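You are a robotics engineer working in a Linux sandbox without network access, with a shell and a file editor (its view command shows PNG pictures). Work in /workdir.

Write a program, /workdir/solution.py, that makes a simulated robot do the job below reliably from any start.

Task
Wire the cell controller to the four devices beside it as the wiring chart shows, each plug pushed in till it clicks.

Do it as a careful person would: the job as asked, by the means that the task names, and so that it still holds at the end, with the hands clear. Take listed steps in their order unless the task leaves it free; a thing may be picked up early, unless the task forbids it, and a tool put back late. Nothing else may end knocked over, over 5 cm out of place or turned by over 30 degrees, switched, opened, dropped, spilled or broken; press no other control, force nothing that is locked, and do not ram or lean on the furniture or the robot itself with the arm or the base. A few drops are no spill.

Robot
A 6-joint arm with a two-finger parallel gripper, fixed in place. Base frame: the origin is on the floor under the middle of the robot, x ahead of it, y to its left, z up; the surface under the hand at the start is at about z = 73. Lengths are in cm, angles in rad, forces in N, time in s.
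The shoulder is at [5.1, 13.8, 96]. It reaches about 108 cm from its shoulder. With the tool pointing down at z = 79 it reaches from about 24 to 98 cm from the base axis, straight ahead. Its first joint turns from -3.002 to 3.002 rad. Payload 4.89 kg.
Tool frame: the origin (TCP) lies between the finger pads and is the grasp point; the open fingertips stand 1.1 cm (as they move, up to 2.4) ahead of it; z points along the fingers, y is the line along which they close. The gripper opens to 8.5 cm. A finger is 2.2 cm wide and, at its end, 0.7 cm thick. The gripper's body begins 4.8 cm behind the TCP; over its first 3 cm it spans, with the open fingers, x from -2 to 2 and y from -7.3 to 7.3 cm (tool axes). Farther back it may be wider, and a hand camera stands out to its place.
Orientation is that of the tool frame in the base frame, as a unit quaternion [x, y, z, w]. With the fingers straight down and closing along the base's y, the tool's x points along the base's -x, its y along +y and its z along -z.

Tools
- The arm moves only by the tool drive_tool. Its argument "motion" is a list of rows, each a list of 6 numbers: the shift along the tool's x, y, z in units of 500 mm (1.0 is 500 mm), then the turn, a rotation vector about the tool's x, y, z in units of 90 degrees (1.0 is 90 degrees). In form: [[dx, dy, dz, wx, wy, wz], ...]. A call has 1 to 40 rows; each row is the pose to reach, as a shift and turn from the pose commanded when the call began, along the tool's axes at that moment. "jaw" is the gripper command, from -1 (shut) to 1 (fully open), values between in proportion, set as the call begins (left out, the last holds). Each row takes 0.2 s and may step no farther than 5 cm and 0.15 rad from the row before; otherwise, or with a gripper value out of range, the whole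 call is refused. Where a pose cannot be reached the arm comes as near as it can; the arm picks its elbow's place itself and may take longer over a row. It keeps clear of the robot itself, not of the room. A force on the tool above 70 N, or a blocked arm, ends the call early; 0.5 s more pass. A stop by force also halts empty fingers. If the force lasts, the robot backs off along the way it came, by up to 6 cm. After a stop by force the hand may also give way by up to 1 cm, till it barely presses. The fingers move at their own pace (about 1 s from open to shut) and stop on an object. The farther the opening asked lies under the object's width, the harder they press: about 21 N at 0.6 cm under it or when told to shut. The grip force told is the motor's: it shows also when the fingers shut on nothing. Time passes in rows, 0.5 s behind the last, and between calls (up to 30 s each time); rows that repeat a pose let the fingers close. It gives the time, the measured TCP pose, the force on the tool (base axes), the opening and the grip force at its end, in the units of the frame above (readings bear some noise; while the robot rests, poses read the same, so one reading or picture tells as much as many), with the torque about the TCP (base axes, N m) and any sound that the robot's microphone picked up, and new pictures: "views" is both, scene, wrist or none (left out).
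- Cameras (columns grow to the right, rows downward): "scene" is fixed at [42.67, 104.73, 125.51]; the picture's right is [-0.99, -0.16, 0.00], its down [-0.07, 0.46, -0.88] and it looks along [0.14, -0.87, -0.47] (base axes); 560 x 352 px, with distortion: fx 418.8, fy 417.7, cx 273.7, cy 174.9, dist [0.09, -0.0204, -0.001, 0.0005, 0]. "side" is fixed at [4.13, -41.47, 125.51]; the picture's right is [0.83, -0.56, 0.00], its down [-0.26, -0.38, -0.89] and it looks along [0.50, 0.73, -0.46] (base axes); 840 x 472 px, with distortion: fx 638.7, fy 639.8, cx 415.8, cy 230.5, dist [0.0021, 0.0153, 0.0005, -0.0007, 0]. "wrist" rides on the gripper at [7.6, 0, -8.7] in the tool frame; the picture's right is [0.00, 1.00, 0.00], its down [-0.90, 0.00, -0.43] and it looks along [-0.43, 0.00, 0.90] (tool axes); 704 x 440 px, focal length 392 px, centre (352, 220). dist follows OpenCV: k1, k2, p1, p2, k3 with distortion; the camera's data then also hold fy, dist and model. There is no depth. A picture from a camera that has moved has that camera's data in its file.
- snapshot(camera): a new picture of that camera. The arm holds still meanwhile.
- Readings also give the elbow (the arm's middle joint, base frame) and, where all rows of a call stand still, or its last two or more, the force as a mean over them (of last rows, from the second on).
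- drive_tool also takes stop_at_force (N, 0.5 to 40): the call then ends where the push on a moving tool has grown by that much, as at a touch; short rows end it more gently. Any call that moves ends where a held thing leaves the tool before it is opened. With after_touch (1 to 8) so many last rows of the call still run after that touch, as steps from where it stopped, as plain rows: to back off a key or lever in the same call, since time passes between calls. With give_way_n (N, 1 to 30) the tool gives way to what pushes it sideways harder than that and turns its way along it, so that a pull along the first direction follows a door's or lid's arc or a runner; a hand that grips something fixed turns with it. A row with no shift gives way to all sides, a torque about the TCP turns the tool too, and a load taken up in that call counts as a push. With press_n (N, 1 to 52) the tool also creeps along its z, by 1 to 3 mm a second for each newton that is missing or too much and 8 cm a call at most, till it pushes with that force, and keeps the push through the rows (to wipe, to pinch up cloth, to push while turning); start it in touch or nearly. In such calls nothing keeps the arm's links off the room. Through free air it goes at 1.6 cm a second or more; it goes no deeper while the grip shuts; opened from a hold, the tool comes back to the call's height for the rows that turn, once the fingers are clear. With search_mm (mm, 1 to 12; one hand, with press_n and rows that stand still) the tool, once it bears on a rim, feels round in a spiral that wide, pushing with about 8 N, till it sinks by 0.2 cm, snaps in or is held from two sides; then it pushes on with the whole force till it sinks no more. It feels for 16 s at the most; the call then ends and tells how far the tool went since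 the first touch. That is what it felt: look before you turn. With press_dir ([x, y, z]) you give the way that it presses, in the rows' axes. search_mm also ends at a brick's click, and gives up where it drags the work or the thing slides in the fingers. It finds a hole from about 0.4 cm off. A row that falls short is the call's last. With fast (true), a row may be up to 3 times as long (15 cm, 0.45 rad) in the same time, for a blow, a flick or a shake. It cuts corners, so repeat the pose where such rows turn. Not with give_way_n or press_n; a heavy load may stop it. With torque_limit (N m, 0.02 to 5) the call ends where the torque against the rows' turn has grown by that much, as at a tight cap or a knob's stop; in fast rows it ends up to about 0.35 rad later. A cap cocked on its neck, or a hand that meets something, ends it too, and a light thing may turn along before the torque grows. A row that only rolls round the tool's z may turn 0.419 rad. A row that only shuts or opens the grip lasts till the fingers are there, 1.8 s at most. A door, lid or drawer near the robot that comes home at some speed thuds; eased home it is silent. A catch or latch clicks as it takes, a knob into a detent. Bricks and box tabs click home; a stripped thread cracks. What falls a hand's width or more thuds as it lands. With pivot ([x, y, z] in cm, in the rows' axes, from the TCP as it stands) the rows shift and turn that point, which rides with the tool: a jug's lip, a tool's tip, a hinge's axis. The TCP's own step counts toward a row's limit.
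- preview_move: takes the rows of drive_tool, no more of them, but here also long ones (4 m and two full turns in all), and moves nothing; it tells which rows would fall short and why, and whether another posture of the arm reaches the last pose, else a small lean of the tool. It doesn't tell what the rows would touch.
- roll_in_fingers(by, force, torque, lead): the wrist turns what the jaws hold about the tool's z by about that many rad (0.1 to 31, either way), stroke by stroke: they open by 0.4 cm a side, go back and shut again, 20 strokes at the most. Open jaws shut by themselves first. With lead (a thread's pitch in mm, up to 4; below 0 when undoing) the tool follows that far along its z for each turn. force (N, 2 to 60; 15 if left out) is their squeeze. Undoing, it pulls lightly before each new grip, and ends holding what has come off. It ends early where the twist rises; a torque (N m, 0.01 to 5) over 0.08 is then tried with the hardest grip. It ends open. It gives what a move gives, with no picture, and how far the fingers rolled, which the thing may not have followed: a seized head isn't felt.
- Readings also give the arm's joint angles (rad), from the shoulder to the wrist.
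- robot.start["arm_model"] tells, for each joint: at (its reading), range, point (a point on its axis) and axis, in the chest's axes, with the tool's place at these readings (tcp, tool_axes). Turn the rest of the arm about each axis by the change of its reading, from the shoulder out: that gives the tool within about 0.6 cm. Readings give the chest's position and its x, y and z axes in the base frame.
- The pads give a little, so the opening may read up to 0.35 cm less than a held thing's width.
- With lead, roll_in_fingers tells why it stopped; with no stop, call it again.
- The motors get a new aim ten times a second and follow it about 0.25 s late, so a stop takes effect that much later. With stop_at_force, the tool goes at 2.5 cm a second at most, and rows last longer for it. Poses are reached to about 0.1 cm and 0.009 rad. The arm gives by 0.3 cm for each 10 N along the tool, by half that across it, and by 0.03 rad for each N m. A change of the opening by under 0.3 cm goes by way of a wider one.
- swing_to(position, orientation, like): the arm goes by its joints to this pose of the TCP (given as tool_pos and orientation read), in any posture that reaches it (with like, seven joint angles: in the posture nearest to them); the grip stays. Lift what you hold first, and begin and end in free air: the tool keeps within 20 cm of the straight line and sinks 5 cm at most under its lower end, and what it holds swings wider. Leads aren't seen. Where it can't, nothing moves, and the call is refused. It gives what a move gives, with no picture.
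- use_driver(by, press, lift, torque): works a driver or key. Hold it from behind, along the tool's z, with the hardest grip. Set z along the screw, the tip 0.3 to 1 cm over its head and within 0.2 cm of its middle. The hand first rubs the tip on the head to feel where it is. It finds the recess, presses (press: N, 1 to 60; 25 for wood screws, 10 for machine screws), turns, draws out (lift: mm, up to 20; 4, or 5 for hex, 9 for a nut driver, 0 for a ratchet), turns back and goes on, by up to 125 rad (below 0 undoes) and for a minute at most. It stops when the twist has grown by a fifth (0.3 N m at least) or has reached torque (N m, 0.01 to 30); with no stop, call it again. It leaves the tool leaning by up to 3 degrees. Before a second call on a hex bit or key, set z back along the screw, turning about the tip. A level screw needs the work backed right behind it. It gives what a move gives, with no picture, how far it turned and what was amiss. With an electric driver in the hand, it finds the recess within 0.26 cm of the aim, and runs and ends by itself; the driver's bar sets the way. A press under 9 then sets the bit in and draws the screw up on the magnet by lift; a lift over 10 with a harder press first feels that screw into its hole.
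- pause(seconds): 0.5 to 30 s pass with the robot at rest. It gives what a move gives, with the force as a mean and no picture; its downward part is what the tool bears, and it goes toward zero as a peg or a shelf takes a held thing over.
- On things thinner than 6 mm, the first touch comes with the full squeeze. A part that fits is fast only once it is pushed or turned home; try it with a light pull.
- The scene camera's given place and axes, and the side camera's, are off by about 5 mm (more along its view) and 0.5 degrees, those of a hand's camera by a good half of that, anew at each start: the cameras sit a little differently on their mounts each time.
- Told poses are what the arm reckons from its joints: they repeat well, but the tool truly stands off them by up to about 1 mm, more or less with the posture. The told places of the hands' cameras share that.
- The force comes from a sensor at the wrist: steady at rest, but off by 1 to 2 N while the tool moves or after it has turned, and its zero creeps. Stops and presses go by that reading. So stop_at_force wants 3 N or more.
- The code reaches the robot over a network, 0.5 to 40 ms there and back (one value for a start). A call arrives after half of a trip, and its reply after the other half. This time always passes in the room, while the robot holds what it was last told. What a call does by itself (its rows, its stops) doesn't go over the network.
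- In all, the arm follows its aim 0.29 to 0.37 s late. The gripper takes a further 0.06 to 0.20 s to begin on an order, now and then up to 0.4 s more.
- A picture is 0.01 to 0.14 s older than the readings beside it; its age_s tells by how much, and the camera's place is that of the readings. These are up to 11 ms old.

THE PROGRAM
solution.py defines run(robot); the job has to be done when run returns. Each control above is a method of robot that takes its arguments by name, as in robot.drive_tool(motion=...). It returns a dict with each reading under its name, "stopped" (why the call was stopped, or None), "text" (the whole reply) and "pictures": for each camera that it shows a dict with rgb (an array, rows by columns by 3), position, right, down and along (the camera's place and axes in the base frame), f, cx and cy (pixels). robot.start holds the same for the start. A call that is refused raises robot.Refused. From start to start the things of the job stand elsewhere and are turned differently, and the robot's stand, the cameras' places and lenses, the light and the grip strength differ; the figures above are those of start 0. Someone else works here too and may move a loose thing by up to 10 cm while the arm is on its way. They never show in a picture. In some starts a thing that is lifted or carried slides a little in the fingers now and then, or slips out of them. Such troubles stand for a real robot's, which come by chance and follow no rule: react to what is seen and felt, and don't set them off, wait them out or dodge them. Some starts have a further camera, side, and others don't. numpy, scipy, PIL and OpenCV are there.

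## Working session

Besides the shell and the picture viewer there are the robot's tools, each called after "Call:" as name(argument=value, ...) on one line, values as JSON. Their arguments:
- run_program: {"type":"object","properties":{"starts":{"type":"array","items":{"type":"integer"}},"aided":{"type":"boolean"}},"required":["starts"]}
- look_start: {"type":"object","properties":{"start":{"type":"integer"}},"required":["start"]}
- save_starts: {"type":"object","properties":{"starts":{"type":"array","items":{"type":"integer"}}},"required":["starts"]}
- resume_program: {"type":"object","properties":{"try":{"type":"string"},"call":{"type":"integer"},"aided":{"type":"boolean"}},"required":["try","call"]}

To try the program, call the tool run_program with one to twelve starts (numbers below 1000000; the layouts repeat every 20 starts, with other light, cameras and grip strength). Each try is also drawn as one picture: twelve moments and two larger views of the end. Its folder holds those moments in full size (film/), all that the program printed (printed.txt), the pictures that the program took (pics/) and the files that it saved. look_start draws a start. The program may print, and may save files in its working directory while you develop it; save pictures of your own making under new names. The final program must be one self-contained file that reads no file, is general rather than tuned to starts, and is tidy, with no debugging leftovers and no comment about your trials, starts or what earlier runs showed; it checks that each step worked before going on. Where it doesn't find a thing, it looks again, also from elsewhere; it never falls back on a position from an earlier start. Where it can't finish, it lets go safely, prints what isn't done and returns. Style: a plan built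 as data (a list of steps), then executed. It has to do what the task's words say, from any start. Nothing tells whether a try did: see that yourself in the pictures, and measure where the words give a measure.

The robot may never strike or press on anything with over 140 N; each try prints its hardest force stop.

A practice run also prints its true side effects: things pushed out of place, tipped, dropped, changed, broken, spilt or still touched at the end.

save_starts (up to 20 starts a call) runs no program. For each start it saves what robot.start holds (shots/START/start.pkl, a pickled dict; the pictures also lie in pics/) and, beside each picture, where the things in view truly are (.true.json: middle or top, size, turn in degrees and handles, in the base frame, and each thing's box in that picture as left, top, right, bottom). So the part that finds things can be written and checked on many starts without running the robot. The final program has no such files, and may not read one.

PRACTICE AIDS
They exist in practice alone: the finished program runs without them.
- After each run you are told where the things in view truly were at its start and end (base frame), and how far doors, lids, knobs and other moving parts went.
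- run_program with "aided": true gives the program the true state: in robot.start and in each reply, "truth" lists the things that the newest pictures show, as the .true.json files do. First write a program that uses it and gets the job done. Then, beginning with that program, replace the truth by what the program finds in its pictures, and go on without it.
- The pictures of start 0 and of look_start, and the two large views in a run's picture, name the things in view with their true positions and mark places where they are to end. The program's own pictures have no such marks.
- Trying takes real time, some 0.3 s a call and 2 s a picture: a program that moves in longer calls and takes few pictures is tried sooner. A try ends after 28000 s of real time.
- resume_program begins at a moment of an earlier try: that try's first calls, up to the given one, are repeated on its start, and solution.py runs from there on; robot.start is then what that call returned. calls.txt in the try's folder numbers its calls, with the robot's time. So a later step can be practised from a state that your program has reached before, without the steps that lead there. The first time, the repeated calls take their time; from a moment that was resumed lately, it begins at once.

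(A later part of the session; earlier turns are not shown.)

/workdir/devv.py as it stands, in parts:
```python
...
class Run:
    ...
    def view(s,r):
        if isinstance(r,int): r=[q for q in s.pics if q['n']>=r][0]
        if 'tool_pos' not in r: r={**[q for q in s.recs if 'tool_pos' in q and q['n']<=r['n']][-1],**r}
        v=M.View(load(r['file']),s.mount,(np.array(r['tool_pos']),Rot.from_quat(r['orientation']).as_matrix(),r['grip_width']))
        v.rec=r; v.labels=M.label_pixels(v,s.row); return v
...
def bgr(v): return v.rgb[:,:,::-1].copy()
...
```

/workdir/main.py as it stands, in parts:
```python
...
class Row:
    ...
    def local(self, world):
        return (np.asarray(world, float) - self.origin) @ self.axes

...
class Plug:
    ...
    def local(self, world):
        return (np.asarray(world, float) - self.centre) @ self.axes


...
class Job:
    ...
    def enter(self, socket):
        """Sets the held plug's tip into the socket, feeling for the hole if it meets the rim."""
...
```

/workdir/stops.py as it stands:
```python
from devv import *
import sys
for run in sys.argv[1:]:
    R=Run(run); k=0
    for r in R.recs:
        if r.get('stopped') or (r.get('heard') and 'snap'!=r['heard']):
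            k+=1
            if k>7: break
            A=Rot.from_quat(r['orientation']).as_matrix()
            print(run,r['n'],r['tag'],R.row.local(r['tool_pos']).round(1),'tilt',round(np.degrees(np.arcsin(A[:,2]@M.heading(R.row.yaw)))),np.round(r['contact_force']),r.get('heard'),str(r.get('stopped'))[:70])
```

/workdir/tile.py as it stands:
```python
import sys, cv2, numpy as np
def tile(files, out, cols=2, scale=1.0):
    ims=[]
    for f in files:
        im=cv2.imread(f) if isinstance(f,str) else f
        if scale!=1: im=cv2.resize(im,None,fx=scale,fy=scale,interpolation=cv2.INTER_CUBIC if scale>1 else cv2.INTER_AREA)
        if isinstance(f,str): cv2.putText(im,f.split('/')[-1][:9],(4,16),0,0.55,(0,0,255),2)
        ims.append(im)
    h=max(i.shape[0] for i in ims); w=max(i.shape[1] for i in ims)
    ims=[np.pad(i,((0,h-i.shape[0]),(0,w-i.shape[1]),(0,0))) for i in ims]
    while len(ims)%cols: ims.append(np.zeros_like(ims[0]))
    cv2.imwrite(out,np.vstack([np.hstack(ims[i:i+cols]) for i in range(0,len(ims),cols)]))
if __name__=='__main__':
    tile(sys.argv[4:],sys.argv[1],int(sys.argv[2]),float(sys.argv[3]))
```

Call:
run_program(starts=[22,23,26,27,28,30,31,35], aided=true)

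```text
start 22: the program ran to its end; ended at 1503 s after 641 calls; force stops 1, the hardest at 78 N; side effects: none; picture: runs/009_start22/film.png
truly, at the start (base frame, cm): blue lead middle [49.8, 38.2, 73.3]; blue plug middle [61.5, 38.4, 73.7], turned -100.0 degrees; blue plug middle [60.7, 34.0, 73.7], turned -100.0 degrees; green lead middle [48.7, 51.0, 73.3]; green plug middle [60.0, 48.1, 73.7], turned -115.0 degrees; green plug middle [58.1, 44.1, 73.7], turned -115.0 degrees; red lead middle [55.1, 28.6, 73.3]; red plug middle [66.5, 30.4, 73.7], turned -92.0 degrees; red plug middle [66.3, 26.0, 73.7], turned -92.0 degrees; orange lead middle [52.3, 12.5, 73.4]; orange plug middle [62.3, 8.3, 73.7], turned -127.0 degrees; orange plug middle [61.3, 4.6, 73.7], turned -122.0 degrees; black lead middle [56.5, 17.3, 73.4]; black plug middle [68.3, 17.4, 73.7], turned -97.0 degrees; black plug middle [67.2, 13.2, 73.7], turned -100.0 degrees; purple lead middle [49.5, -11.1, 73.3]
truly, at the end (base frame, cm): blue lead middle [60.6, 37.2, 74.6]; blue plug middle [70.3, 49.0, 75.8], turned -90.0 degrees; blue plug middle [70.3, 25.7, 75.8], turned -90.0 degrees; green lead middle [59.4, 29.7, 74.4]; green plug middle [70.3, 34.8, 75.8], turned -90.0 degrees; green plug middle [70.3, 22.3, 75.8], turned -90.0 degrees; red lead middle [60.1, 28.8, 74.4]; red plug middle [70.1, 39.2, 75.8], turned -90.0 degrees; red plug middle [70.1, 18.9, 75.8], turned -90.0 degrees; orange lead middle [59.9, 6.1, 74.6]; orange plug middle [70.1, 15.5, 75.8], turned -90.0 degrees; orange plug middle [70.1, -3.2, 75.8], turned -90.0 degrees; black lead middle [60.5, 0.7, 74.6]; black plug middle [70.3, 12.1, 75.8], turned -90.0 degrees; black plug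 middle [70.3, -10.8, 75.8], turned -91.0 degrees; purple lead middle [61.1, 1.1, 75.2]
316 ! the purple lead is caught
the yellow plug has come out of door monitor SIGNAL
416 ! the yellow plug did not click into door monitor SIGNAL
454 ! the fingers met something at the yellow plug
475 ! the yellow plug did not click into door monitor SIGNAL
573 ! the fingers met something at the purple plug
not done: the yellow lead in door monitor SIGNAL
END real 3121 calls 641 {'wire': 17, 'park': 4, 'pull': 7, 'shift': 6}

start 23: the program ran to its end; ended at 1008 s after 436 calls; force stops 0; side effects: none; picture: runs/009_start23/film.png
truly, at the start (base frame, cm): blue lead middle [49.8, 44.5, 73.3]; blue plug middle [58.3, 52.5, 73.7], turned -57.0 degrees; blue plug middle [60.7, 48.8, 73.7], turned -57.0 degrees; green lead middle [50.0, 64.7, 73.3]; green plug middle [61.6, 63.4, 73.7], turned -107.0 degrees; green plug middle [60.3, 59.2, 73.7], turned -107.0 degrees; red lead middle [51.1, 36.6, 73.3]; red plug middle [61.4, 41.6, 73.7], turned -75.0 degrees; red plug middle [62.5, 37.4, 73.7], turned -75.0 degrees; orange lead middle [49.7, 24.1, 73.3]; orange plug middle [61.0, 23.6, 73.7], turned -101.0 degrees; orange plug middle [60.5, 20.0, 73.7], turned -100.0 degrees; black lead middle [48.5, 30.4, 73.4]; black plug middle [60.2, 32.7, 73.7], turned -84.0 degrees; black plug middle [59.6, 28.9, 73.7], turned -85.0 degrees; purple lead middle [40.9, 0.5, 73.3]
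truly, at the end (base frame, cm): blue lead middle [55.6, 52.2, 74.3]; blue plug middle [65.3, 64.0, 75.8], turned -90.0 degrees; blue plug middle [65.3, 40.7, 75.8], turned -90.0 degrees; green lead middle [57.5, 40.1, 75.2]; green plug middle [65.3, 49.8, 75.8], turned -90.0 degrees; green plug middle [65.3, 37.3, 75.8], turned -90.0 degrees; red lead middle [55.1, 44.3, 74.2]; red plug middle [65.1, 54.2, 75.8], turned -90.0 degrees; red plug middle [65.1, 33.9, 75.8], turned -90.0 degrees; orange lead middle [55.2, 20.4, 74.2]; orange plug middle [65.1, 30.5, 75.7], turned -90.0 degrees; orange plug middle [65.1, 11.8, 75.7], turned -90.0 degrees; black lead middle [56.5, 17.1, 74.4]; black plug middle [65.3, 27.1, 75.8], turned -90.0 degrees; black plug middle [65.3, 4.2, 75.8], turned -90.0 degrees; purple lead middle [55.9, 13.1, 74.3]
292 ! the fingers met something at the purple plug
END real 2066 calls 436 {'wire': 15, 'shift': 2, 'park': 2, 'pull': 6}

start 26: the program ran to its end; ended at 1479 s after 607 calls; force stops 0; side effects: none; picture: runs/009_start26/film.png
truly, at the start (base frame, cm): blue lead middle [40.1, 50.9, 73.3]; blue plug middle [51.6, 50.6, 73.7], turned -101.0 degrees; blue plug middle [51.1, 46.4, 73.7], turned -103.0 degrees; green lead middle [48.3, 56.9, 73.3]; green plug middle [58.0, 63.3, 73.7], turned -67.0 degrees; green plug middle [59.7, 59.3, 73.7], turned -68.0 degrees; red lead middle [47.9, 40.0, 73.3]; red plug middle [59.4, 40.9, 73.7], turned -97.0 degrees; red plug middle [58.9, 36.5, 73.7], turned -97.0 degrees; orange lead middle [52.2, 18.6, 73.3]; orange plug middle [61.3, 22.7, 73.7], turned -54.0 degrees; orange plug middle [63.9, 19.2, 73.7], turned -54.0 degrees; black lead middle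 [48.3, 28.9, 73.3]; black plug middle [59.6, 31.8, 73.7], turned -87.0 degrees; black plug middle [59.8, 27.4, 73.7], turned -87.0 degrees; purple lead middle [46.7, -3.5, 73.3]
truly, at the end (base frame, cm): blue lead middle [55.6, 52.3, 74.5]; blue plug middle [65.3, 64.0, 75.8], turned -90.0 degrees; blue plug middle [65.3, 40.7, 75.8], turned -90.0 degrees; green lead middle [56.2, 43.2, 74.6]; green plug middle [65.3, 49.8, 75.8], turned -90.0 degrees; green plug middle [65.3, 37.3, 75.8], turned -90.0 degrees; red lead middle [55.1, 44.0, 74.3]; red plug middle [65.1, 54.2, 75.8], turned -90.0 degrees; red plug middle [65.1, 33.9, 75.8], turned -89.0 degrees; orange lead middle [55.8, 19.8, 74.2]; orange plug middle [65.1, 30.5, 75.8], turned -89.0 degrees; orange plug middle [65.1, 11.8, 75.7], turned -90.0 degrees; black lead middle [56.2, 17.0, 74.2]; black plug middle [65.3, 27.1, 75.8], turned -90.0 degrees; black plug middle [65.3, 4.2, 75.8], turned -91.0 degrees; purple lead middle [56.3, 16.7, 74.5]
253 ! the blue plug is not where it was
437 ! the blue plug is not where it was
448 ! the fingers shut to 0.00 cm at the purple plug
END real 3164 calls 607 {'park': 2, 'wire': 14, 'pull': 19}

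start 27: the program ran to its end; ended at 1230 s after 521 calls; force stops 0; side effects: none; picture: runs/009_start27/film.png
truly, at the start (base frame, cm): blue lead middle [62.2, 40.6, 73.3]; blue plug middle [73.9, 40.6, 73.7], turned -101.0 degrees; blue plug middle [73.1, 36.3, 73.7], turned -101.0 degrees; green lead middle [56.3, 47.9, 73.3]; green plug middle [65.4, 55.1, 73.7], turned -61.0 degrees; green plug middle [67.5, 51.2, 73.7], turned -63.0 degrees; red lead middle [56.4, 32.7, 73.3]; red plug middle [67.7, 31.0, 73.7], turned -110.0 degrees; red plug middle [66.2, 26.8, 73.7], turned -110.0 degrees; orange lead middle [53.5, 7.4, 73.3]; orange plug middle [63.2, 13.6, 73.7], turned -69.0 degrees; orange plug middle [64.8, 9.5, 73.7], turned -69.0 degrees; black lead middle [62.3, 19.1, 73.3]; black plug middle [73.7, 21.6, 73.7], turned -89.0 degrees; black plug middle [73.8, 17.2, 73.7], turned -89.0 degrees; purple lead middle [53.7, -10.2, 73.3]
truly, at the end (base frame, cm): blue lead middle [66.0, 41.3, 74.5]; blue plug middle [75.3, 54.0, 75.8], turned -90.0 degrees; blue plug middle [75.3, 30.7, 75.8], turned -90.0 degrees; green lead middle [64.2, 33.4, 74.5]; green plug middle [75.3, 39.8, 75.8], turned -90.0 degrees; green plug middle [75.3, 27.3, 75.8], turned -90.0 degrees; red lead middle [65.6, 36.1, 74.4]; red plug middle [75.1, 44.2, 75.8], turned -90.0 degrees; red plug middle [75.1, 23.9, 75.8], turned -91.0 degrees; orange lead middle [63.7, -9.1, 74.3]; orange plug middle [53.6, -7.2, 73.9], turned 46.0 degrees; orange plug middle [75.0, 1.7, 75.8], turned -87.0 degrees; black lead middle [66.4, 5.9, 75.2]; black plug middle [75.3, -5.8, 75.8], turned -90.0 degrees; black plug middle [75.3, 17.1, 75.8], turned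 -104.0 degrees; purple lead middle [62.0, -3.6, 73.7]
116 ! the fingers shut to 0.00 cm at the purple plug
182 ! the fingers shut to 0.00 cm at the orange plug
423 ! the fingers shut to 0.00 cm at the purple plug
442 ! the orange plug is not where it was
447 ! the orange plug is not where it was
452 ! the orange plug is not where it was
457 ! the orange plug is not where it was
462 ! the orange plug is not where it was
467 ! the orange plug is not where it was
472 ! the orange plug is not where it was
477 ! the purple plug is not where it was
482 ! the orange plug is not where it was
487 ! the purple plug is not where it was
498 ! the purple plug is not where it was
503 ! the purple plug is not where it was
508 ! the orange plug is not where it was
513 ! the purple plug is not where it was
not done: the orange lead in controller 4
not done: the purple lead in controller 6
END real 2444 calls 521 {'wire': 12, 'pull': 8, 'park': 3}

start 28: the program ran to its end; ended at 1717 s after 686 calls; force stops 0; side effects: none; picture: runs/009_start28/film.png
truly, at the start (base frame, cm): blue lead middle [41.5, 34.7, 73.3]; blue plug middle [52.9, 37.3, 73.7], turned -88.0 degrees; blue plug middle [53.1, 32.9, 73.7], turned -88.0 degrees; green lead middle [48.1, 45.0, 73.3]; green plug middle [59.7, 45.2, 73.7], turned -100.0 degrees; green plug middle [59.0, 40.9, 73.7], turned -100.0 degrees; red lead middle [45.4, 24.4, 73.6]; red plug middle [56.5, 27.9, 73.7], turned -83.0 degrees; red plug middle [56.7, 22.7, 73.7], turned -87.0 degrees; orange lead middle [48.2, 4.8, 73.3]; orange plug middle [59.6, 6.2, 73.7], turned -94.0 degrees; orange plug middle [59.3, 1.8, 73.7], turned -94.0 degrees; black lead middle [48.3, 21.7, 73.4]; black plug middle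 [59.3, 18.0, 73.7], turned -120.0 degrees; black plug middle [57.2, 14.1, 73.7], turned -117.0 degrees; purple lead middle [42.6, -11.6, 73.3]
truly, at the end (base frame, cm): blue lead middle [55.8, 36.1, 74.3]; blue plug middle [65.3, 49.0, 75.8], turned -90.0 degrees; blue plug middle [65.3, 25.7, 75.8], turned -90.0 degrees; green lead middle [56.6, 28.6, 75.3]; green plug middle [65.3, 34.8, 75.8], turned -90.0 degrees; green plug middle [65.3, 22.3, 75.8], turned -90.0 degrees; red lead middle [42.9, 4.0, 73.6]; red plug middle [34.2, 4.3, 72.6], turned -76.0 degrees; red plug middle [33.1, 5.8, 67.6], turned -82.0 degrees; orange lead middle [54.8, 6.2, 75.1]; orange plug middle [65.1, 15.5, 75.8], turned -90.0 degrees; orange plug middle [65.1, -3.2, 75.8], turned -90.0 degrees; black lead middle [55.8, 0.1, 74.5]; black plug middle [65.3, 12.1, 75.8], turned -89.0 degrees; black plug middle [65.3, -10.8, 75.8], turned -90.0 degrees; purple lead middle [54.4, 0.8, 74.8]
178 ! the red lead is caught
285 ! the red plug is not where it was
292 ! the red plug is not where it was
411 ! the red plug is not where it was
443 ! the red plug is not where it was
454 ! the red plug is not where it was
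534 ! the red plug is not where it was
545 ! the red plug is not where it was
556 ! the red plug is not where it was
567 ! the red plug is not where it was
578 ! the red plug is not where it was
589 ! the red plug is not where it was
600 ! the red plug is not where it was
611 ! the red plug is not where it was
622 ! the red plug is not where it was
633 ! the red plug is not where it was
644 ! the red plug is not where it was
655 ! the red plug is not where it was
666 ! the red plug is not where it was
not done: the red lead in controller 3
not done: the red lead in shaker driver POWER
END real 3600 calls 686 {'wire': 13, 'park': 2, 'pull': 8, 'shift': 2}

start 30: the program ran to its end; ended at 841 s after 376 calls; force stops 0; side effects: none; picture: runs/009_start30/film.png
truly, at the start (base frame, cm): blue lead middle [48.9, 49.5, 73.4]; blue plug middle [61.6, 50.6, 73.7], turned -96.0 degrees; blue plug middle [58.8, 45.0, 73.7], turned -92.0 degrees; green lead middle [49.7, 58.8, 73.3]; green plug middle [60.9, 62.0, 73.7], turned -85.0 degrees; green plug middle [61.2, 57.6, 73.7], turned -85.0 degrees; red lead middle [57.3, 45.8, 73.3]; red plug middle [67.8, 49.3, 73.7], turned -88.0 degrees; red plug middle [69.2, 44.9, 73.7], turned -86.0 degrees; orange lead middle [52.5, 26.5, 73.4]; orange plug middle [64.1, 23.2, 73.7], turned -113.0 degrees; orange plug middle [61.4, 20.8, 73.7], turned -102.0 degrees; black lead middle [54.7, 29.5, 73.4]; black plug middle [66.0, 33.2, 73.7], turned -82.0 degrees; black plug middle [66.1, 28.9, 73.7], turned -83.0 degrees; purple lead middle [50.7, 4.6, 73.3]
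truly, at the end (base frame, cm): blue lead middle [60.7, 51.4, 74.5]; blue plug middle [70.3, 64.0, 75.8], turned -90.0 degrees; blue plug middle [70.3, 40.7, 75.8], turned -90.0 degrees; green lead middle [61.3, 43.1, 75.0]; green plug middle [70.3, 49.8, 75.8], turned -90.0 degrees; green plug middle [70.3, 37.3, 75.8], turned -90.0 degrees; red lead middle [60.1, 44.0, 74.4]; red plug middle [70.1, 54.2, 75.8], turned -90.0 degrees; red plug middle [70.1, 33.9, 75.8], turned -90.0 degrees; orange lead middle [59.9, 21.4, 74.4]; orange plug middle [70.1, 30.5, 75.8], turned -90.0 degrees; orange plug middle [70.1, 11.8, 75.8], turned -90.0 degrees; black lead middle [60.5, 15.6, 74.8]; black plug middle [70.3, 27.1, 75.8], turned -90.0 degrees; black plug middle [70.3, 4.2, 75.8], turned -90.0 degrees; purple lead middle [60.5, 13.7, 74.3]
END real 1736 calls 376 {'wire': 14, 'park': 4, 'pull': 1, 'shift': 1}

start 31: the program ran to its end; ended at 699 s after 320 calls; force stops 0; side effects: none; picture: runs/009_start31/film.png
truly, at the start (base frame, cm): blue lead middle [54.9, 40.4, 73.4]; blue plug middle [64.5, 47.7, 73.7], turned -60.0 degrees; blue plug middle [65.2, 44.2, 73.7], turned -55.0 degrees; green lead middle [61.4, 53.8, 73.3]; green plug middle [70.8, 60.6, 73.7], turned -65.0 degrees; green plug middle [72.7, 56.6, 73.7], turned -65.0 degrees; red lead middle [59.0, 36.3, 73.4]; red plug middle [69.9, 38.6, 73.7], turned -87.0 degrees; red plug middle [70.7, 35.2, 73.7], turned -89.0 degrees; orange lead middle [61.5, 12.6, 73.4]; orange plug middle [72.4, 16.1, 73.7], turned -86.0 degrees; orange plug middle [72.7, 11.7, 73.7], turned -86.0 degrees; black lead middle [56.6, 23.2, 73.3]; black plug middle [67.2, 28.0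, 73.7], turned -77.0 degrees; black plug middle [68.2, 23.8, 73.7], turned -77.0 degrees; purple lead middle [51.5, -2.1, 73.3]
truly, at the end (base frame, cm): blue lead middle [65.6, 47.3, 74.4]; blue plug middle [75.3, 59.0, 75.8], turned -90.0 degrees; blue plug middle [75.3, 35.7, 75.8], turned -90.0 degrees; green lead middle [64.2, 38.7, 74.7]; green plug middle [75.3, 44.8, 75.8], turned -90.0 degrees; green plug middle [75.3, 32.3, 75.8], turned -90.0 degrees; red lead middle [65.0, 39.1, 74.4]; red plug middle [75.1, 49.2, 75.8], turned -90.0 degrees; red plug middle [75.1, 28.9, 75.8], turned -90.0 degrees; orange lead middle [65.6, 13.7, 74.3]; orange plug middle [75.1, 25.5, 75.8], turned -90.0 degrees; orange plug middle [75.1, 6.8, 75.8], turned -90.0 degrees; black lead middle [65.6, 11.3, 74.5]; black plug middle [75.3, 22.1, 75.8], turned -90.0 degrees; black plug middle [75.3, -0.8, 75.8], turned -90.0 degrees; purple lead middle [64.5, 10.7, 74.6]
END real 1502 calls 320 {'wire': 14, 'pull': 2}

start 35: the program ran to its end; ended at 1225 s after 516 calls; force stops 0; side effects: none; picture: runs/009_start35/film.png
truly, at the start (base frame, cm): blue lead middle [42.6, 46.1, 73.4]; blue plug middle [55.3, 47.4, 73.7], turned -87.0 degrees; blue plug middle [52.5, 43.4, 73.7], turned -85.0 degrees; green lead middle [42.4, 50.9, 73.4]; green plug middle [50.5, 59.3, 73.7], turned -55.0 degrees; green plug middle [53.1, 55.7, 73.7], turned -55.0 degrees; red lead middle [47.9, 38.0, 73.3]; red plug middle [59.3, 36.5, 73.7], turned -109.0 degrees; red plug middle [57.9, 32.3, 73.7], turned -109.0 degrees; orange lead middle [39.3, 20.8, 73.4]; orange plug middle [50.7, 18.8, 73.7], turned -111.0 degrees; orange plug middle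 [49.0, 14.5, 73.7], turned -111.0 degrees; black lead middle [46.0, 21.6, 73.9]; black plug middle [56.7, 25.9, 73.7], turned -78.0 degrees; black plug middle [57.6, 21.6, 73.7], turned -78.0 degrees; purple lead middle [34.6, -2.9, 73.3]
truly, at the end (base frame, cm): blue lead middle [50.6, 47.4, 74.5]; blue plug middle [60.3, 59.0, 75.8], turned -90.0 degrees; blue plug middle [60.3, 35.7, 75.8], turned -90.0 degrees; green lead middle [49.2, 38.1, 74.3]; green plug middle [60.2, 44.7, 75.8], turned -87.0 degrees; green plug middle [60.3, 32.3, 75.8], turned -90.0 degrees; red lead middle [50.1, 39.1, 74.4]; red plug middle [60.1, 49.2, 75.8], turned -89.0 degrees; red plug middle [60.1, 28.9, 75.8], turned -90.0 degrees; orange lead middle [49.9, 16.8, 74.4]; orange plug middle [60.1, 25.5, 75.8], turned -90.0 degrees; orange plug middle [60.1, 6.8, 75.8], turned -90.0 degrees; black lead middle [50.4, 10.6, 74.7]; black plug middle [60.3, 22.1, 75.8], turned -89.0 degrees; black plug middle [60.3, -0.8, 75.8], turned -90.0 degrees; purple lead middle [50.0, 9.2, 74.5]
299 ! the fingers met something at the blue plug
310 ! the fingers met something at the purple plug
349 ! the fingers met something at the purple plug
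END real 2518 calls 516 {'wire': 16, 'pull': 9, 'park': 2, 'shift': 1}
```

```bash
cd /workdir; for s in 22 27 28; do echo == $s; cat runs/009_start$s/steps.txt | grep -v "not where" ; done; python stops.py 009_start22 009_start27 009_start28
```

```text
== 22
14 connect yellow SIGNAL -9.1,-21.3 5 m0.99 wire a-0.3 t14 o2.7 d0.0 c0.0
35 park purple CLAMP -11.3,-30.7 -9 m0.99 wire a-0.3 t14 o2.7 d0.0 c0.1
50 connect yellow 7 -9.2,-17.4 47 m0.99 wire a-0.3 t14 o2.7 d0.0 c0.0
71 connect orange POWER -10.2,-10.9 -31 m0.99 wire a-0.3 t14 o2.7 d2.1 c0.6
93 park black VENT -2.7,-1.8 20 m0.98 wire a-0.3 t14 o2.7 d0.0 c0.0
108 park black 5 -6.0,0.5 34 m0.99 wire a-0.3 t14 o2.7 d0.0 c0.0
123 park black 5 -8.1,-0.6 24 m0.98 wire a-0.3 t14 o2.7 d0.0 c0.0
138 connect orange 4 -3.1,-7.9 14 m0.97 pull a-4.8 t4 o1.4 d2.5 c6.4
152 connect purple CLAMP -11.1,-28.0 -0 m0.99 pull a-6.2 t4 o1.4 d6.0 c5.6
166 connect red 3 -5.2,10.5 -2 m0.99 wire a-0.3 t14 o2.7 d0.0 c0.0
187 connect blue 1 -11.0,18.6 -10 m0.99 wire a-0.3 t14 o2.7 d0.0 c0.0
208 connect green 2 -13.6,28.7 -25 m0.99 wire a-0.3 t14 o2.7 d0.0 c0.0
229 connect green DATA -11.6,30.1 66 m0.99 wire a-0.3 t14 o2.7 d0.0 c0.0
250 connect blue DATA -9.8,22.7 31 m0.99 wire a-0.3 t14 o2.7 d0.0 c0.0
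271 connect red POWER -4.9,14.9 12 m0.99 wire a-0.3 t14 o2.7 d0.0 c0.0
291 connect orange 4 -3.8,-5.4 21 m0.99 wire a-1.1 t26 o2.2 d0.0 c2.9
311 connect purple 6 -12.7,-25.4 -8 m0.99 shift a0.6 t6 o2.7 d0.0 c4.4
316 ! the purple lead is caught
351 connect black VENT -4.9,-3.0 28 m0.98 wire a-0.3 t14 o2.7 d0.0 c0.0
371 connect black 5 -11.6,0.8 48 m0.98 wire a0.0 t14 o2.7 d0.0 c2.4
390 connect yellow SIGNAL -10.0,-31.6 -28 m0.88 shift a1.2 t6 o2.7 d0.0 c4.6
403 connect yellow SIGNAL -7.9,-31.6 -9 m0.97 wire a-0.3 t14 o2.7 d0.0 c0.0
416 ! the yellow plug did not click into door monitor SIGNAL
425 connect yellow SIGNAL -7.7,-31.6 -8 m0.97 shift a0.6 t6 o2.7 d0.0 c3.9
438 connect yellow SIGNAL -7.8,-31.6 -9 m0.96 shift a-1.7 t6 o2.7 d0.0 c4.8
451 connect yellow SIGNAL -7.6,-31.6 -9 m0.97 pull a-3.3 t4 o1.4 d2.0 c7.7
454 ! the fingers met something at the yellow plug
461 connect yellow SIGNAL -7.6,-31.6 -9 m0.96 wire a-0.7 t14 o2.7 d0.0 c0.4
475 ! the yellow plug did not click into door monitor SIGNAL
484 connect yellow SIGNAL -7.5,-31.6 -8 m0.97 shift a0.6 t6 o2.7 d0.0 c3.9
497 connect yellow SIGNAL -7.4,-31.6 -8 m0.97 shift a1.2 t6 o2.7 d0.0 c4.5
510 connect yellow SIGNAL -7.4,-31.6 -8 m0.96 pull a-3.3 t4 o1.4 d2.0 c7.4
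522 connect purple CLAMP -13.6,-32.1 -14 m0.99 pull a-11.6 t4 o1.4 d9.2 c7.4
534 connect purple 6 -18.4,-27.7 -12 m0.99 pull a-6.2 t4 o1.4 d6.0 c9.6
552 connect purple CLAMP -26.6,-26.0 -48 m0.78 pull a-3.2 t4 o1.4 d4.5 c16.3
570 connect purple 6 -23.5,-25.3 -13 m0.99 wire a0.0 t26 o2.2 d3.1 c7.0
573 ! the fingers met something at the purple plug
585 connect purple CLAMP -26.4,-26.1 -48 m0.85 wire a-1.1 t26 o2.7 d0.0 c17.0
604 connect purple 6 -19.8,-32.5 -61 m0.99 wire a-0.3 t14 o2.7 d0.0 c0.0
== 27
14 connect yellow SIGNAL -5.9,-20.7 11 m0.99 wire a-0.3 t14 o2.7 d0.0 c0.0
35 connect purple CLAMP -11.3,-31.2 9 m0.99 wire a-0.3 t14 o2.7 d0.0 c0.2
56 connect yellow 7 -6.4,-16.8 49 m0.99 wire a-0.3 t14 o2.7 d0.0 c0.0
77 connect orange POWER -11.6,-11.1 21 m0.99 wire a-0.3 t14 o2.7 d0.0 c0.0
98 connect purple 6 -3.2,-23.9 -18 m0.92 pull a-7.9 t4 o1.4 d2.5 c16.4
112 connect purple 6 -3.2,-23.9 -18 m0.92 pull a-8.0 t4 o1.4 d3.5 c18.0
116 ! the fingers shut to 0.00 cm at the purple plug
125 connect black VENT -3.0,1.1 1 m0.99 wire a-0.3 t14 o2.7 d0.0 c0.0
146 park black 5 -6.9,-1.7 50 m0.98 wire a-0.3 t14 o2.7 d0.0 c0.0
161 connect orange 4 -10.8,-7.9 57 m0.99 pull a-13.0 t4 o1.4 d14.7 c8.0
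178 connect orange 4 -16.2,-19.1 41 m0.95 pull a-13.0 t4 o1.4 d11.3 c8.5
182 ! the fingers shut to 0.00 cm at the orange plug
191 connect orange 4 -16.2,-19.1 41 m0.97 pull a-12.0 t4 o1.4 d11.3 c8.5
208 connect black 5 -8.1,-8.4 59 m0.98 wire a-0.3 t14 o2.7 d0.0 c0.3
229 connect red 3 -10.2,6.3 -20 m0.99 wire a-0.3 t14 o2.7 d0.0 c0.0
250 connect red POWER -8.4,10.4 3 m0.99 wire a-0.3 t14 o2.7 d0.0 c0.0
271 connect blue 1 -3.5,15.8 -11 m0.99 wire a-0.3 t14 o2.7 d0.0 c0.0
292 connect green 2 -9.1,30.6 27 m0.99 wire a-0.3 t14 o2.7 d0.0 c0.0
313 connect blue DATA -2.7,20.1 -6 m0.99 wire a-1.1 t38 o2.7 d0.0 c0.8
333 connect green DATA -11.2,30.8 68 m0.99 wire a-0.3 t14 o2.7 d0.0 c0.0
352 connect purple 6 -2.9,-23.6 -16 m0.93 pull a-9.6 t4 o1.4 d11.3 c17.6
380 connect purple 6 -4.2,-22.2 -11 m0.86 pull a-8.7 t4 o1.4 d8.0 c14.6
407 connect purple 6 -5.0,-19.6 1 m0.99 pull a-6.9 t4 o1.4 d3.5 c16.1
419 park purple 6 -6.1,-21.0 -8 m0.88 pull a-7.7 t4 o1.4 d6.0 c23.0
423 ! the fingers shut to 0.00 cm at the purple plug
430 park purple 6 -5.7,-20.3 -1 m0.99 pull a-6.2 t4 o1.4 d3.5 c15.8
== 28
14 connect black VENT -9.5,-1.2 -27 m0.99 wire a-0.3 t14 o2.7 d0.0 c0.0
35 park yellow SIGNAL -7.6,-22.2 3 m0.99 shift a1.2 t6 o2.7 d0.0 c5.0
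50 park red 3 -11.2,-7.7 81 m0.98 pull a-14.2 t4 o1.4 d3.5 c14.8
64 connect blue 1 -13.6,17.4 2 m0.99 wire a-0.3 t14 o2.7 d0.0 c0.0
85 connect green DATA -6.9,29.8 -10 m0.99 wire a-0.3 t14 o2.7 d0.0 c0.0
106 connect green 2 -6.7,27.3 51 m0.99 wire a-0.3 t14 o2.7 d0.0 c0.0
127 connect blue DATA -10.2,21.3 50 m0.99 wire a-0.3 t14 o2.7 d0.0 c0.0
147 connect red 3 -12.1,-10.1 76 m0.99 pull a-12.3 t4 o1.4 d3.5 c16.5
160 connect orange 4 -7.5,-12.5 26 m0.99 pull a-10.5 t4 o1.4 d11.9 c12.3
173 connect red POWER -20.6,-11.2 96 m0.98 wire a0.0 t14 o2.2 d0.0 c4.6
178 ! the red lead is caught
193 connect yellow 7 -7.7,-18.1 -7 m0.99 wire a-0.3 t14 o2.7 d0.0 c0.0
213 connect black 5 -15.2,1.6 72 m0.99 wire a-0.3 t14 o2.7 d0.0 c0.0
232 connect purple 6 -12.5,-29.0 -17 m0.99 wire a-0.3 t14 o2.7 d0.0 c0.0
251 connect purple CLAMP -13.6,-32.1 -78 m0.99 wire a-0.3 t14 o2.7 d0.0 c0.0
270 connect yellow SIGNAL -9.0,-25.2 -69 m0.90 shift a1.2 t6 o2.2 d0.0 c7.6
299 connect yellow SIGNAL -7.8,-26.4 -43 m0.89 shift a1.2 t6 o2.2 d0.0 c7.4
314 connect orange POWER -16.1,-14.8 20 m0.99 pull a-6.0 t4 o1.4 d7.5 c6.3
332 connect yellow SIGNAL -4.8,-27.4 -35 m0.87 pull a-5.5 t4 o1.4 d5.1 c10.1
350 connect yellow SIGNAL -6.4,-26.3 -28 m0.96 pull a-3.8 t4 o1.4 d2.5 c12.4
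368 connect orange POWER -19.2,-21.1 15 m0.99 wire a-0.3 t14 o2.7 d0.0 c0.0
393 connect orange 4 -17.0,-14.2 39 m0.89 pull a-6.7 t4 o1.4 d8.4 c6.2
422 connect yellow SIGNAL -4.0,-27.2 -32 m0.90 pull a-4.8 t4 o1.4 d3.2 c6.4
465 connect yellow SIGNAL -5.5,-29.2 -53 m0.88 wire a0.0 t14 o2.2 d0.0 c5.2
490 connect orange 4 -13.3,-18.0 49 m0.96 pull a-6.8 t4 o1.4 d6.0 c5.4
508 connect orange 4 -19.0,-19.6 75 m0.99 wire a-0.3 t14 o2.7 d1.6 c0.9
009_start22 316 let_go carry [-13.  -31.8   7.4] tilt 6 [ 3.  2. -1.] None stopped in row 8: the force on the tool changed by as much as was aske
009_start22 317  let_go [-13.1 -31.8   4. ] tilt 6 [2. 2. 2.] None stopped in row 5: the force on the tool changed by as much as was aske
009_start22 319  let_go [-13.3 -31.8   6.4] tilt 6 [ 2.  0. -1.] None stopped in row 3: the force on the tool changed by as much as was aske
009_start22 322  let_go [-13.3 -31.7   6.4] tilt 6 [ 4.  2. -2.] None stopped in row 2: the force on the tool changed by as much as was aske
009_start22 325  let_go [-13.2 -31.6   6.3] tilt 7 [ 4.  2. -0.] None stopped in row 2: the force on the tool changed by as much as was aske
009_start22 328  let_go [-12.9 -31.3   6. ] tilt 7 [ 8.  5. -2.] None stopped in row 1: the force on the tool changed by as much as was aske
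009_start22 329  let_go [-13.  -31.3   6.1] tilt 7 [ 8.  5. -3.] None stopped in row 1: the force on the tool changed by as much as was aske
009_start27 103 purple take [-11.8 -24.3   2.6] tilt 4 [ 2. -0. -0.] None stopped in row 2: the force on the tool changed by as much as was aske
009_start27 166 orange take [-26.7 -26.    2.7] tilt 2 [2. 1. 0.] None stopped in row 18: the force on the tool changed by as much as was ask
009_start27 168  let_go [-26.8 -26.3   8.4] tilt 2 [ 2.  1. -0.] None stopped in row 5: the force on the tool changed by as much as was aske
009_start27 181 orange take [-24.3 -29.9   2.7] tilt 0 [-0.  0.  1.] None stopped in row 5: the force on the tool changed by as much as was aske
009_start27 196 orange take [-24.  -33.3   2.5] tilt 1 [ 1.  1. -1.] None stopped in row 9: the force on the tool changed by as much as was aske
009_start27 198  let_go [-24.2 -33.7   8.9] tilt 1 [ 3.  2. -1.] None stopped in row 5: the force on the tool changed by as much as was aske
009_start27 357 purple take [-15.7 -22.2   2.6] tilt 5 [2. 1. 1.] None stopped in row 7: the force on the tool changed by as much as was aske
009_start28 41  let_go [ -6.5 -29.8   3.2] tilt 6 [2. 0. 1.] None stopped in row 5: the force on the tool changed by as much as was aske
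009_start28 163 orange take [-17.9 -15.6   2.7] tilt 4 [1. 0. 1.] None stopped in row 5: the force on the tool changed by as much as was aske
009_start28 176 red take [-20.7 -11.9   3.3] tilt -1 [0. 0. 1.] None stopped in row 5: the force on the tool changed by as much as was aske
009_start28 178 red carry [-13.8  12.4   7.7] tilt 18 [-0. -5.  2.] None stopped in row 18: the force on the tool changed by as much as was ask
009_start28 276  let_go [ -9.  -26.1   3. ] tilt 6 [ 0. -0.  0.] None stopped in row 5: the force on the tool changed by as much as was aske
009_start28 305  let_go [ -5.9 -28.9   3.1] tilt 6 [ 0. -0.  0.] None stopped in row 5: the force on the tool changed by as much as was aske
009_start28 353 yellow take [ -9.8 -24.3   2.8] tilt 3 [-1.  1.  3.] None stopped in row 5: the force on the tool changed by as much as was aske
```

```bash
cd /workdir && python grips.py 009_start27 0 260 4
```

```text
14
```

View /workdir/v/a.png

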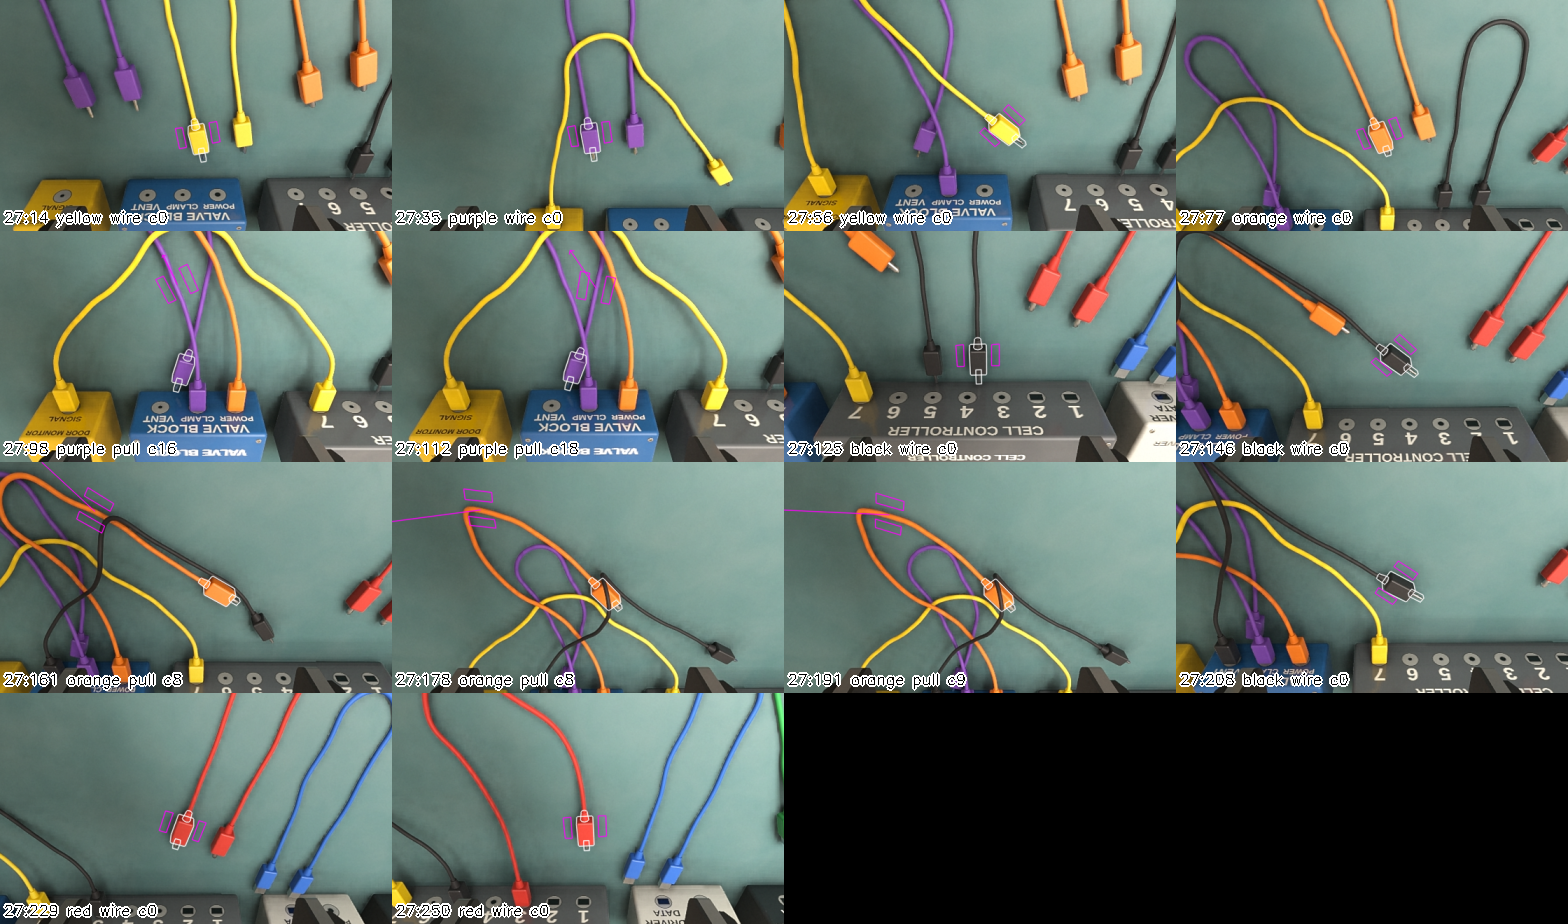

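```bash
cd /workdir; python grips.py 009_start22,009_start28 0 420 4 'pull|shift'
```

```text
14
```

View /workdir/v/a.png

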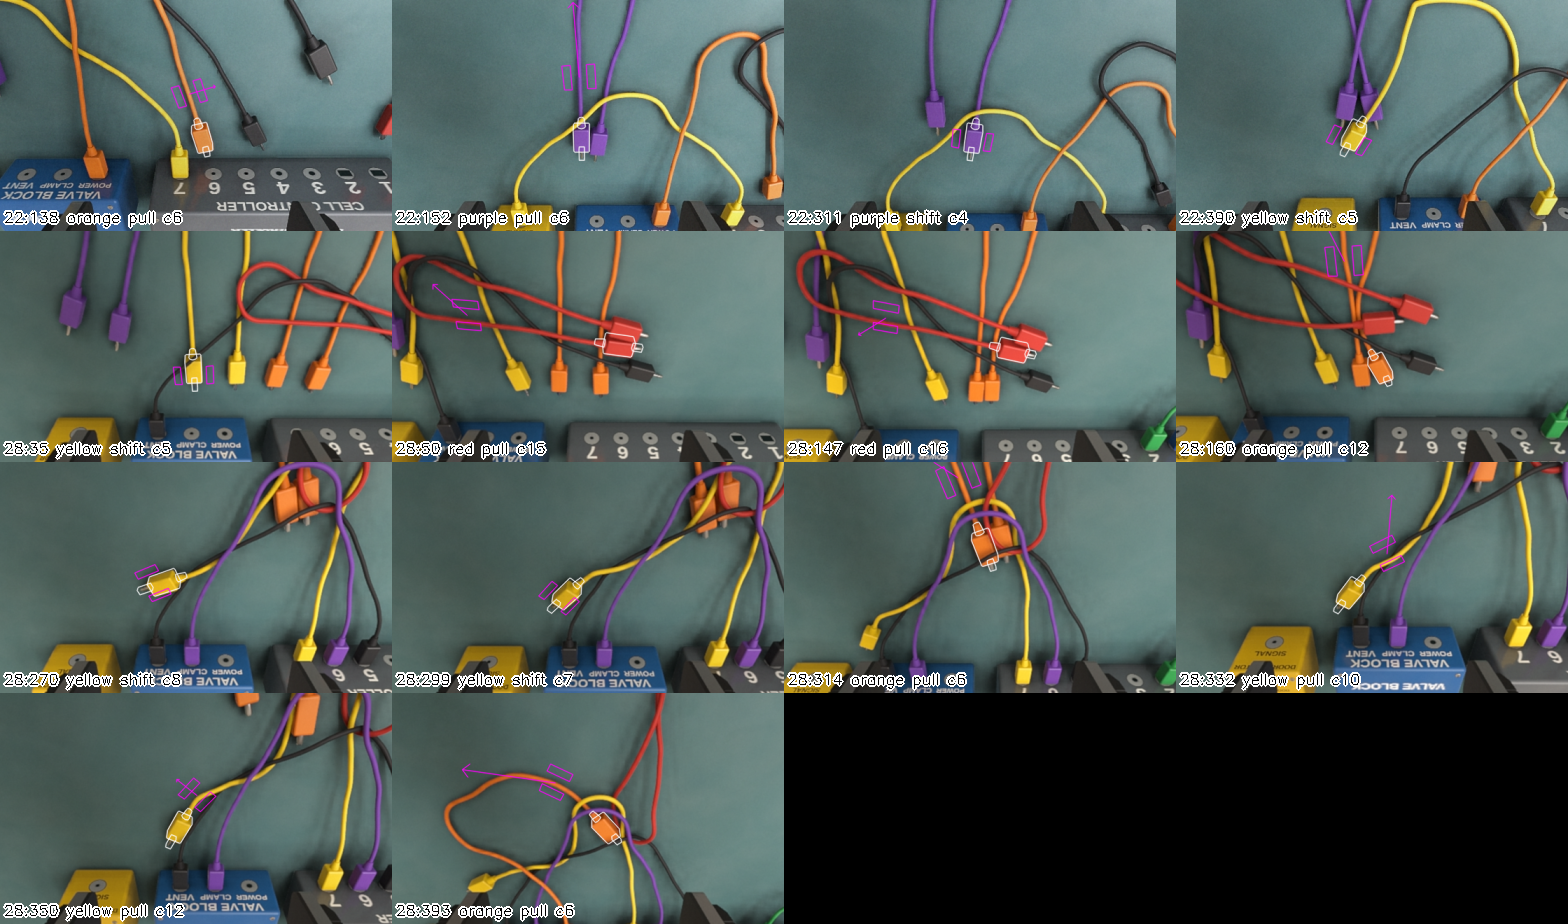

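```bash
cd /workdir && python - <<'E'
from devv import *
R=Run('009_start22')
for r in R.recs:
    if 'tool_pos' in r and (312<=r['n']<=335 or 405<=r['n']<=417 or np.linalg.norm(r['contact_force'])>30):
        print(r['n'],r['tag'],R.row.local(r['tool_pos']).round(1),np.round(r['contact_force']),r['grip_width'],r.get('heard'),'STOP' if r.get('stopped') else '', 'pic' if 'file' in r else '')
ims=[cv2.resize(bgr(R.view(n)),None,fx=.7,fy=.7,interpolation=cv2.INTER_AREA) for n in (312,331,332,404,409,470)]
tile(ims,'v/a.png',3)
E
```

```text
312 purple take [-13.  -25.4   7.7] [ 1.  0. -0.] 2.68 None  pic
313 purple take [-12.7 -25.5   5.6] [ 1.  0. -0.] 2.68 None  
314 purple take [-12.3 -25.5   2.7] [-1.  0.  0.] 2.68 None  
315 purple take [-12.3 -25.5   2.7] [-1.  0.  0.] 1.61 None  
316 let_go carry [-13.  -31.8   7.4] [ 3.  2. -1.] 1.61 None STOP 
317  let_go [-13.1 -31.8   4. ] [2. 2. 2.] 1.61 None STOP 
318  let_go [-13.2 -31.8   4. ] [2. 0. 0.] 2.49 None  
319  let_go [-13.3 -31.8   6.4] [ 2.  0. -1.] 2.49 None STOP 
320  let_go [-13.3 -31.8   5.2] [2. 1. 0.] 2.49 None  
321  let_go [-13.3 -31.7   5.2] [3. 2. 0.] 4.0 None  
322  let_go [-13.3 -31.7   6.4] [ 4.  2. -2.] 3.96 None STOP 
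323  let_go [-13.4 -31.8   5.8] [ 5.  2. -0.] 4.0 None  
324  let_go [-13.2 -31.7   5.7] [ 5.  3. -1.] 6.05 None  
325  let_go [-13.2 -31.6   6.3] [ 4.  2. -0.] 6.05 None STOP 
326  let_go [-13.2 -31.6   6. ] [ 4.  3. -1.] 6.05 None  
327  let_go [-13.  -31.4   5.9] [ 9.  6. -1.] 8.65 None  
328  let_go [-12.9 -31.3   6. ] [ 8.  5. -2.] 8.65 None STOP 
329  let_go [-13.  -31.3   6.1] [ 8.  5. -3.] 8.65 None STOP 
330 scan [-11.7 -31.1  14.8] [-1. -0.  2.] 8.56 pop, pop STOP pic
331 scan [-11.4 -11.   23.9] [ 0. -1. -0.] 8.51 None  pic
332 scan [-11.6  11.   24.1] [ 0. -0. -0.] 8.51 None  pic
333 check [-2.2 28.  16.1] [ 0. -0. -1.] 8.51 None  pic
334 check [-2.1  9.  16.1] [ 1. -0. -1.] 8.51 None  pic
335 check [-2.1 -9.  16. ] [ 0.  0. -1.] 8.51 None  pic
405 yellow take [ -9.4 -31.4   5.7] [-1.  0.  1.] 2.73 None  
406 yellow take [ -8.7 -31.5   2.8] [-1. -0. -0.] 2.73 None  
407 yellow take [ -8.7 -31.5   2.8] [-0.  0. -0.] 1.61 None  
408 yellow carry [-10.4 -35.5   7.6] [ 1.  0. -1.] 1.61 None  
409 yellow connect [-10.4 -35.5   7.6] [ 1.  0. -1.] 1.61 None  pic
410 yellow enter [ -5.  -35.5   4.9] [ 0. -0. -0.] 1.61 None  
411 yellow enter [ -4.2 -35.5   4.9] [ 0.  0. -0.] 1.61 None  
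412 yellow enter [ -3.4 -35.5   5. ] [-9.  1.  2.] 1.61 None  
413 yellow push_home [ -2.7 -35.5   5.1] [-24.   1.   6.] 1.61 None  
414 yellow push_home [ -2.6 -35.5   5.1] [-28.   1.   7.] 1.61 None  
415 yellow push_home [ -2.6 -35.5   5.1] [-1.  0. -0.] 1.61 None  
416 yellow connect [ -6.2 -35.4   5.1] [ 1. -0. -1.] 1.61 None  
417 let_go carry [ -8.7 -31.6   7.6] [ 0. -0. -0.] 1.61 None  
```

View /workdir/v/a.png

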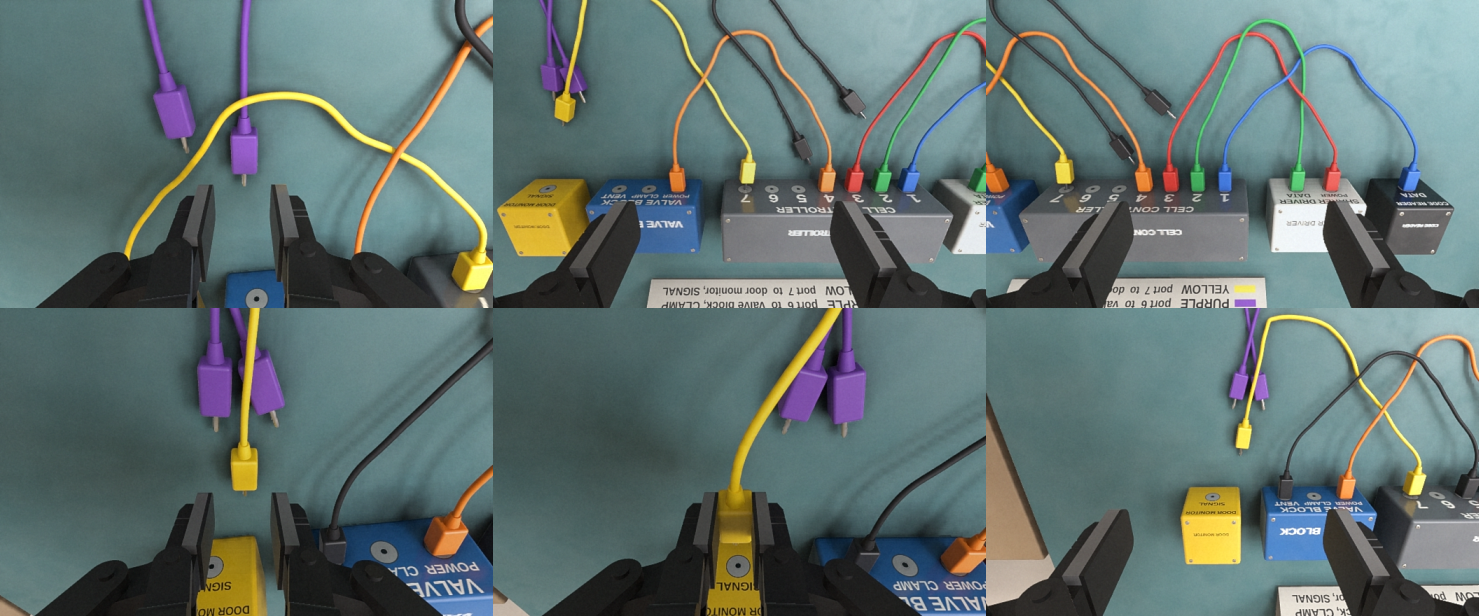

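```bash
cd /workdir
python - <<'E'
from devv import *
R=Run('009_start28')
ns=[r['n'] for r in R.pics if r['n']<36]; print(ns)
ims=[cv2.resize(bgr(R.view(n)),None,fx=1,fy=1,interpolation=cv2.INTER_AREA) for n in (1,9,13,30)]
tile(ims,'v/a.png',2)
E
```

```text
[1, 2, 3, 4, 5, 6, 7, 8, 9, 10, 11, 12, 13, 14, 15, 20, 29, 30, 31, 32, 33, 34, 35]
```

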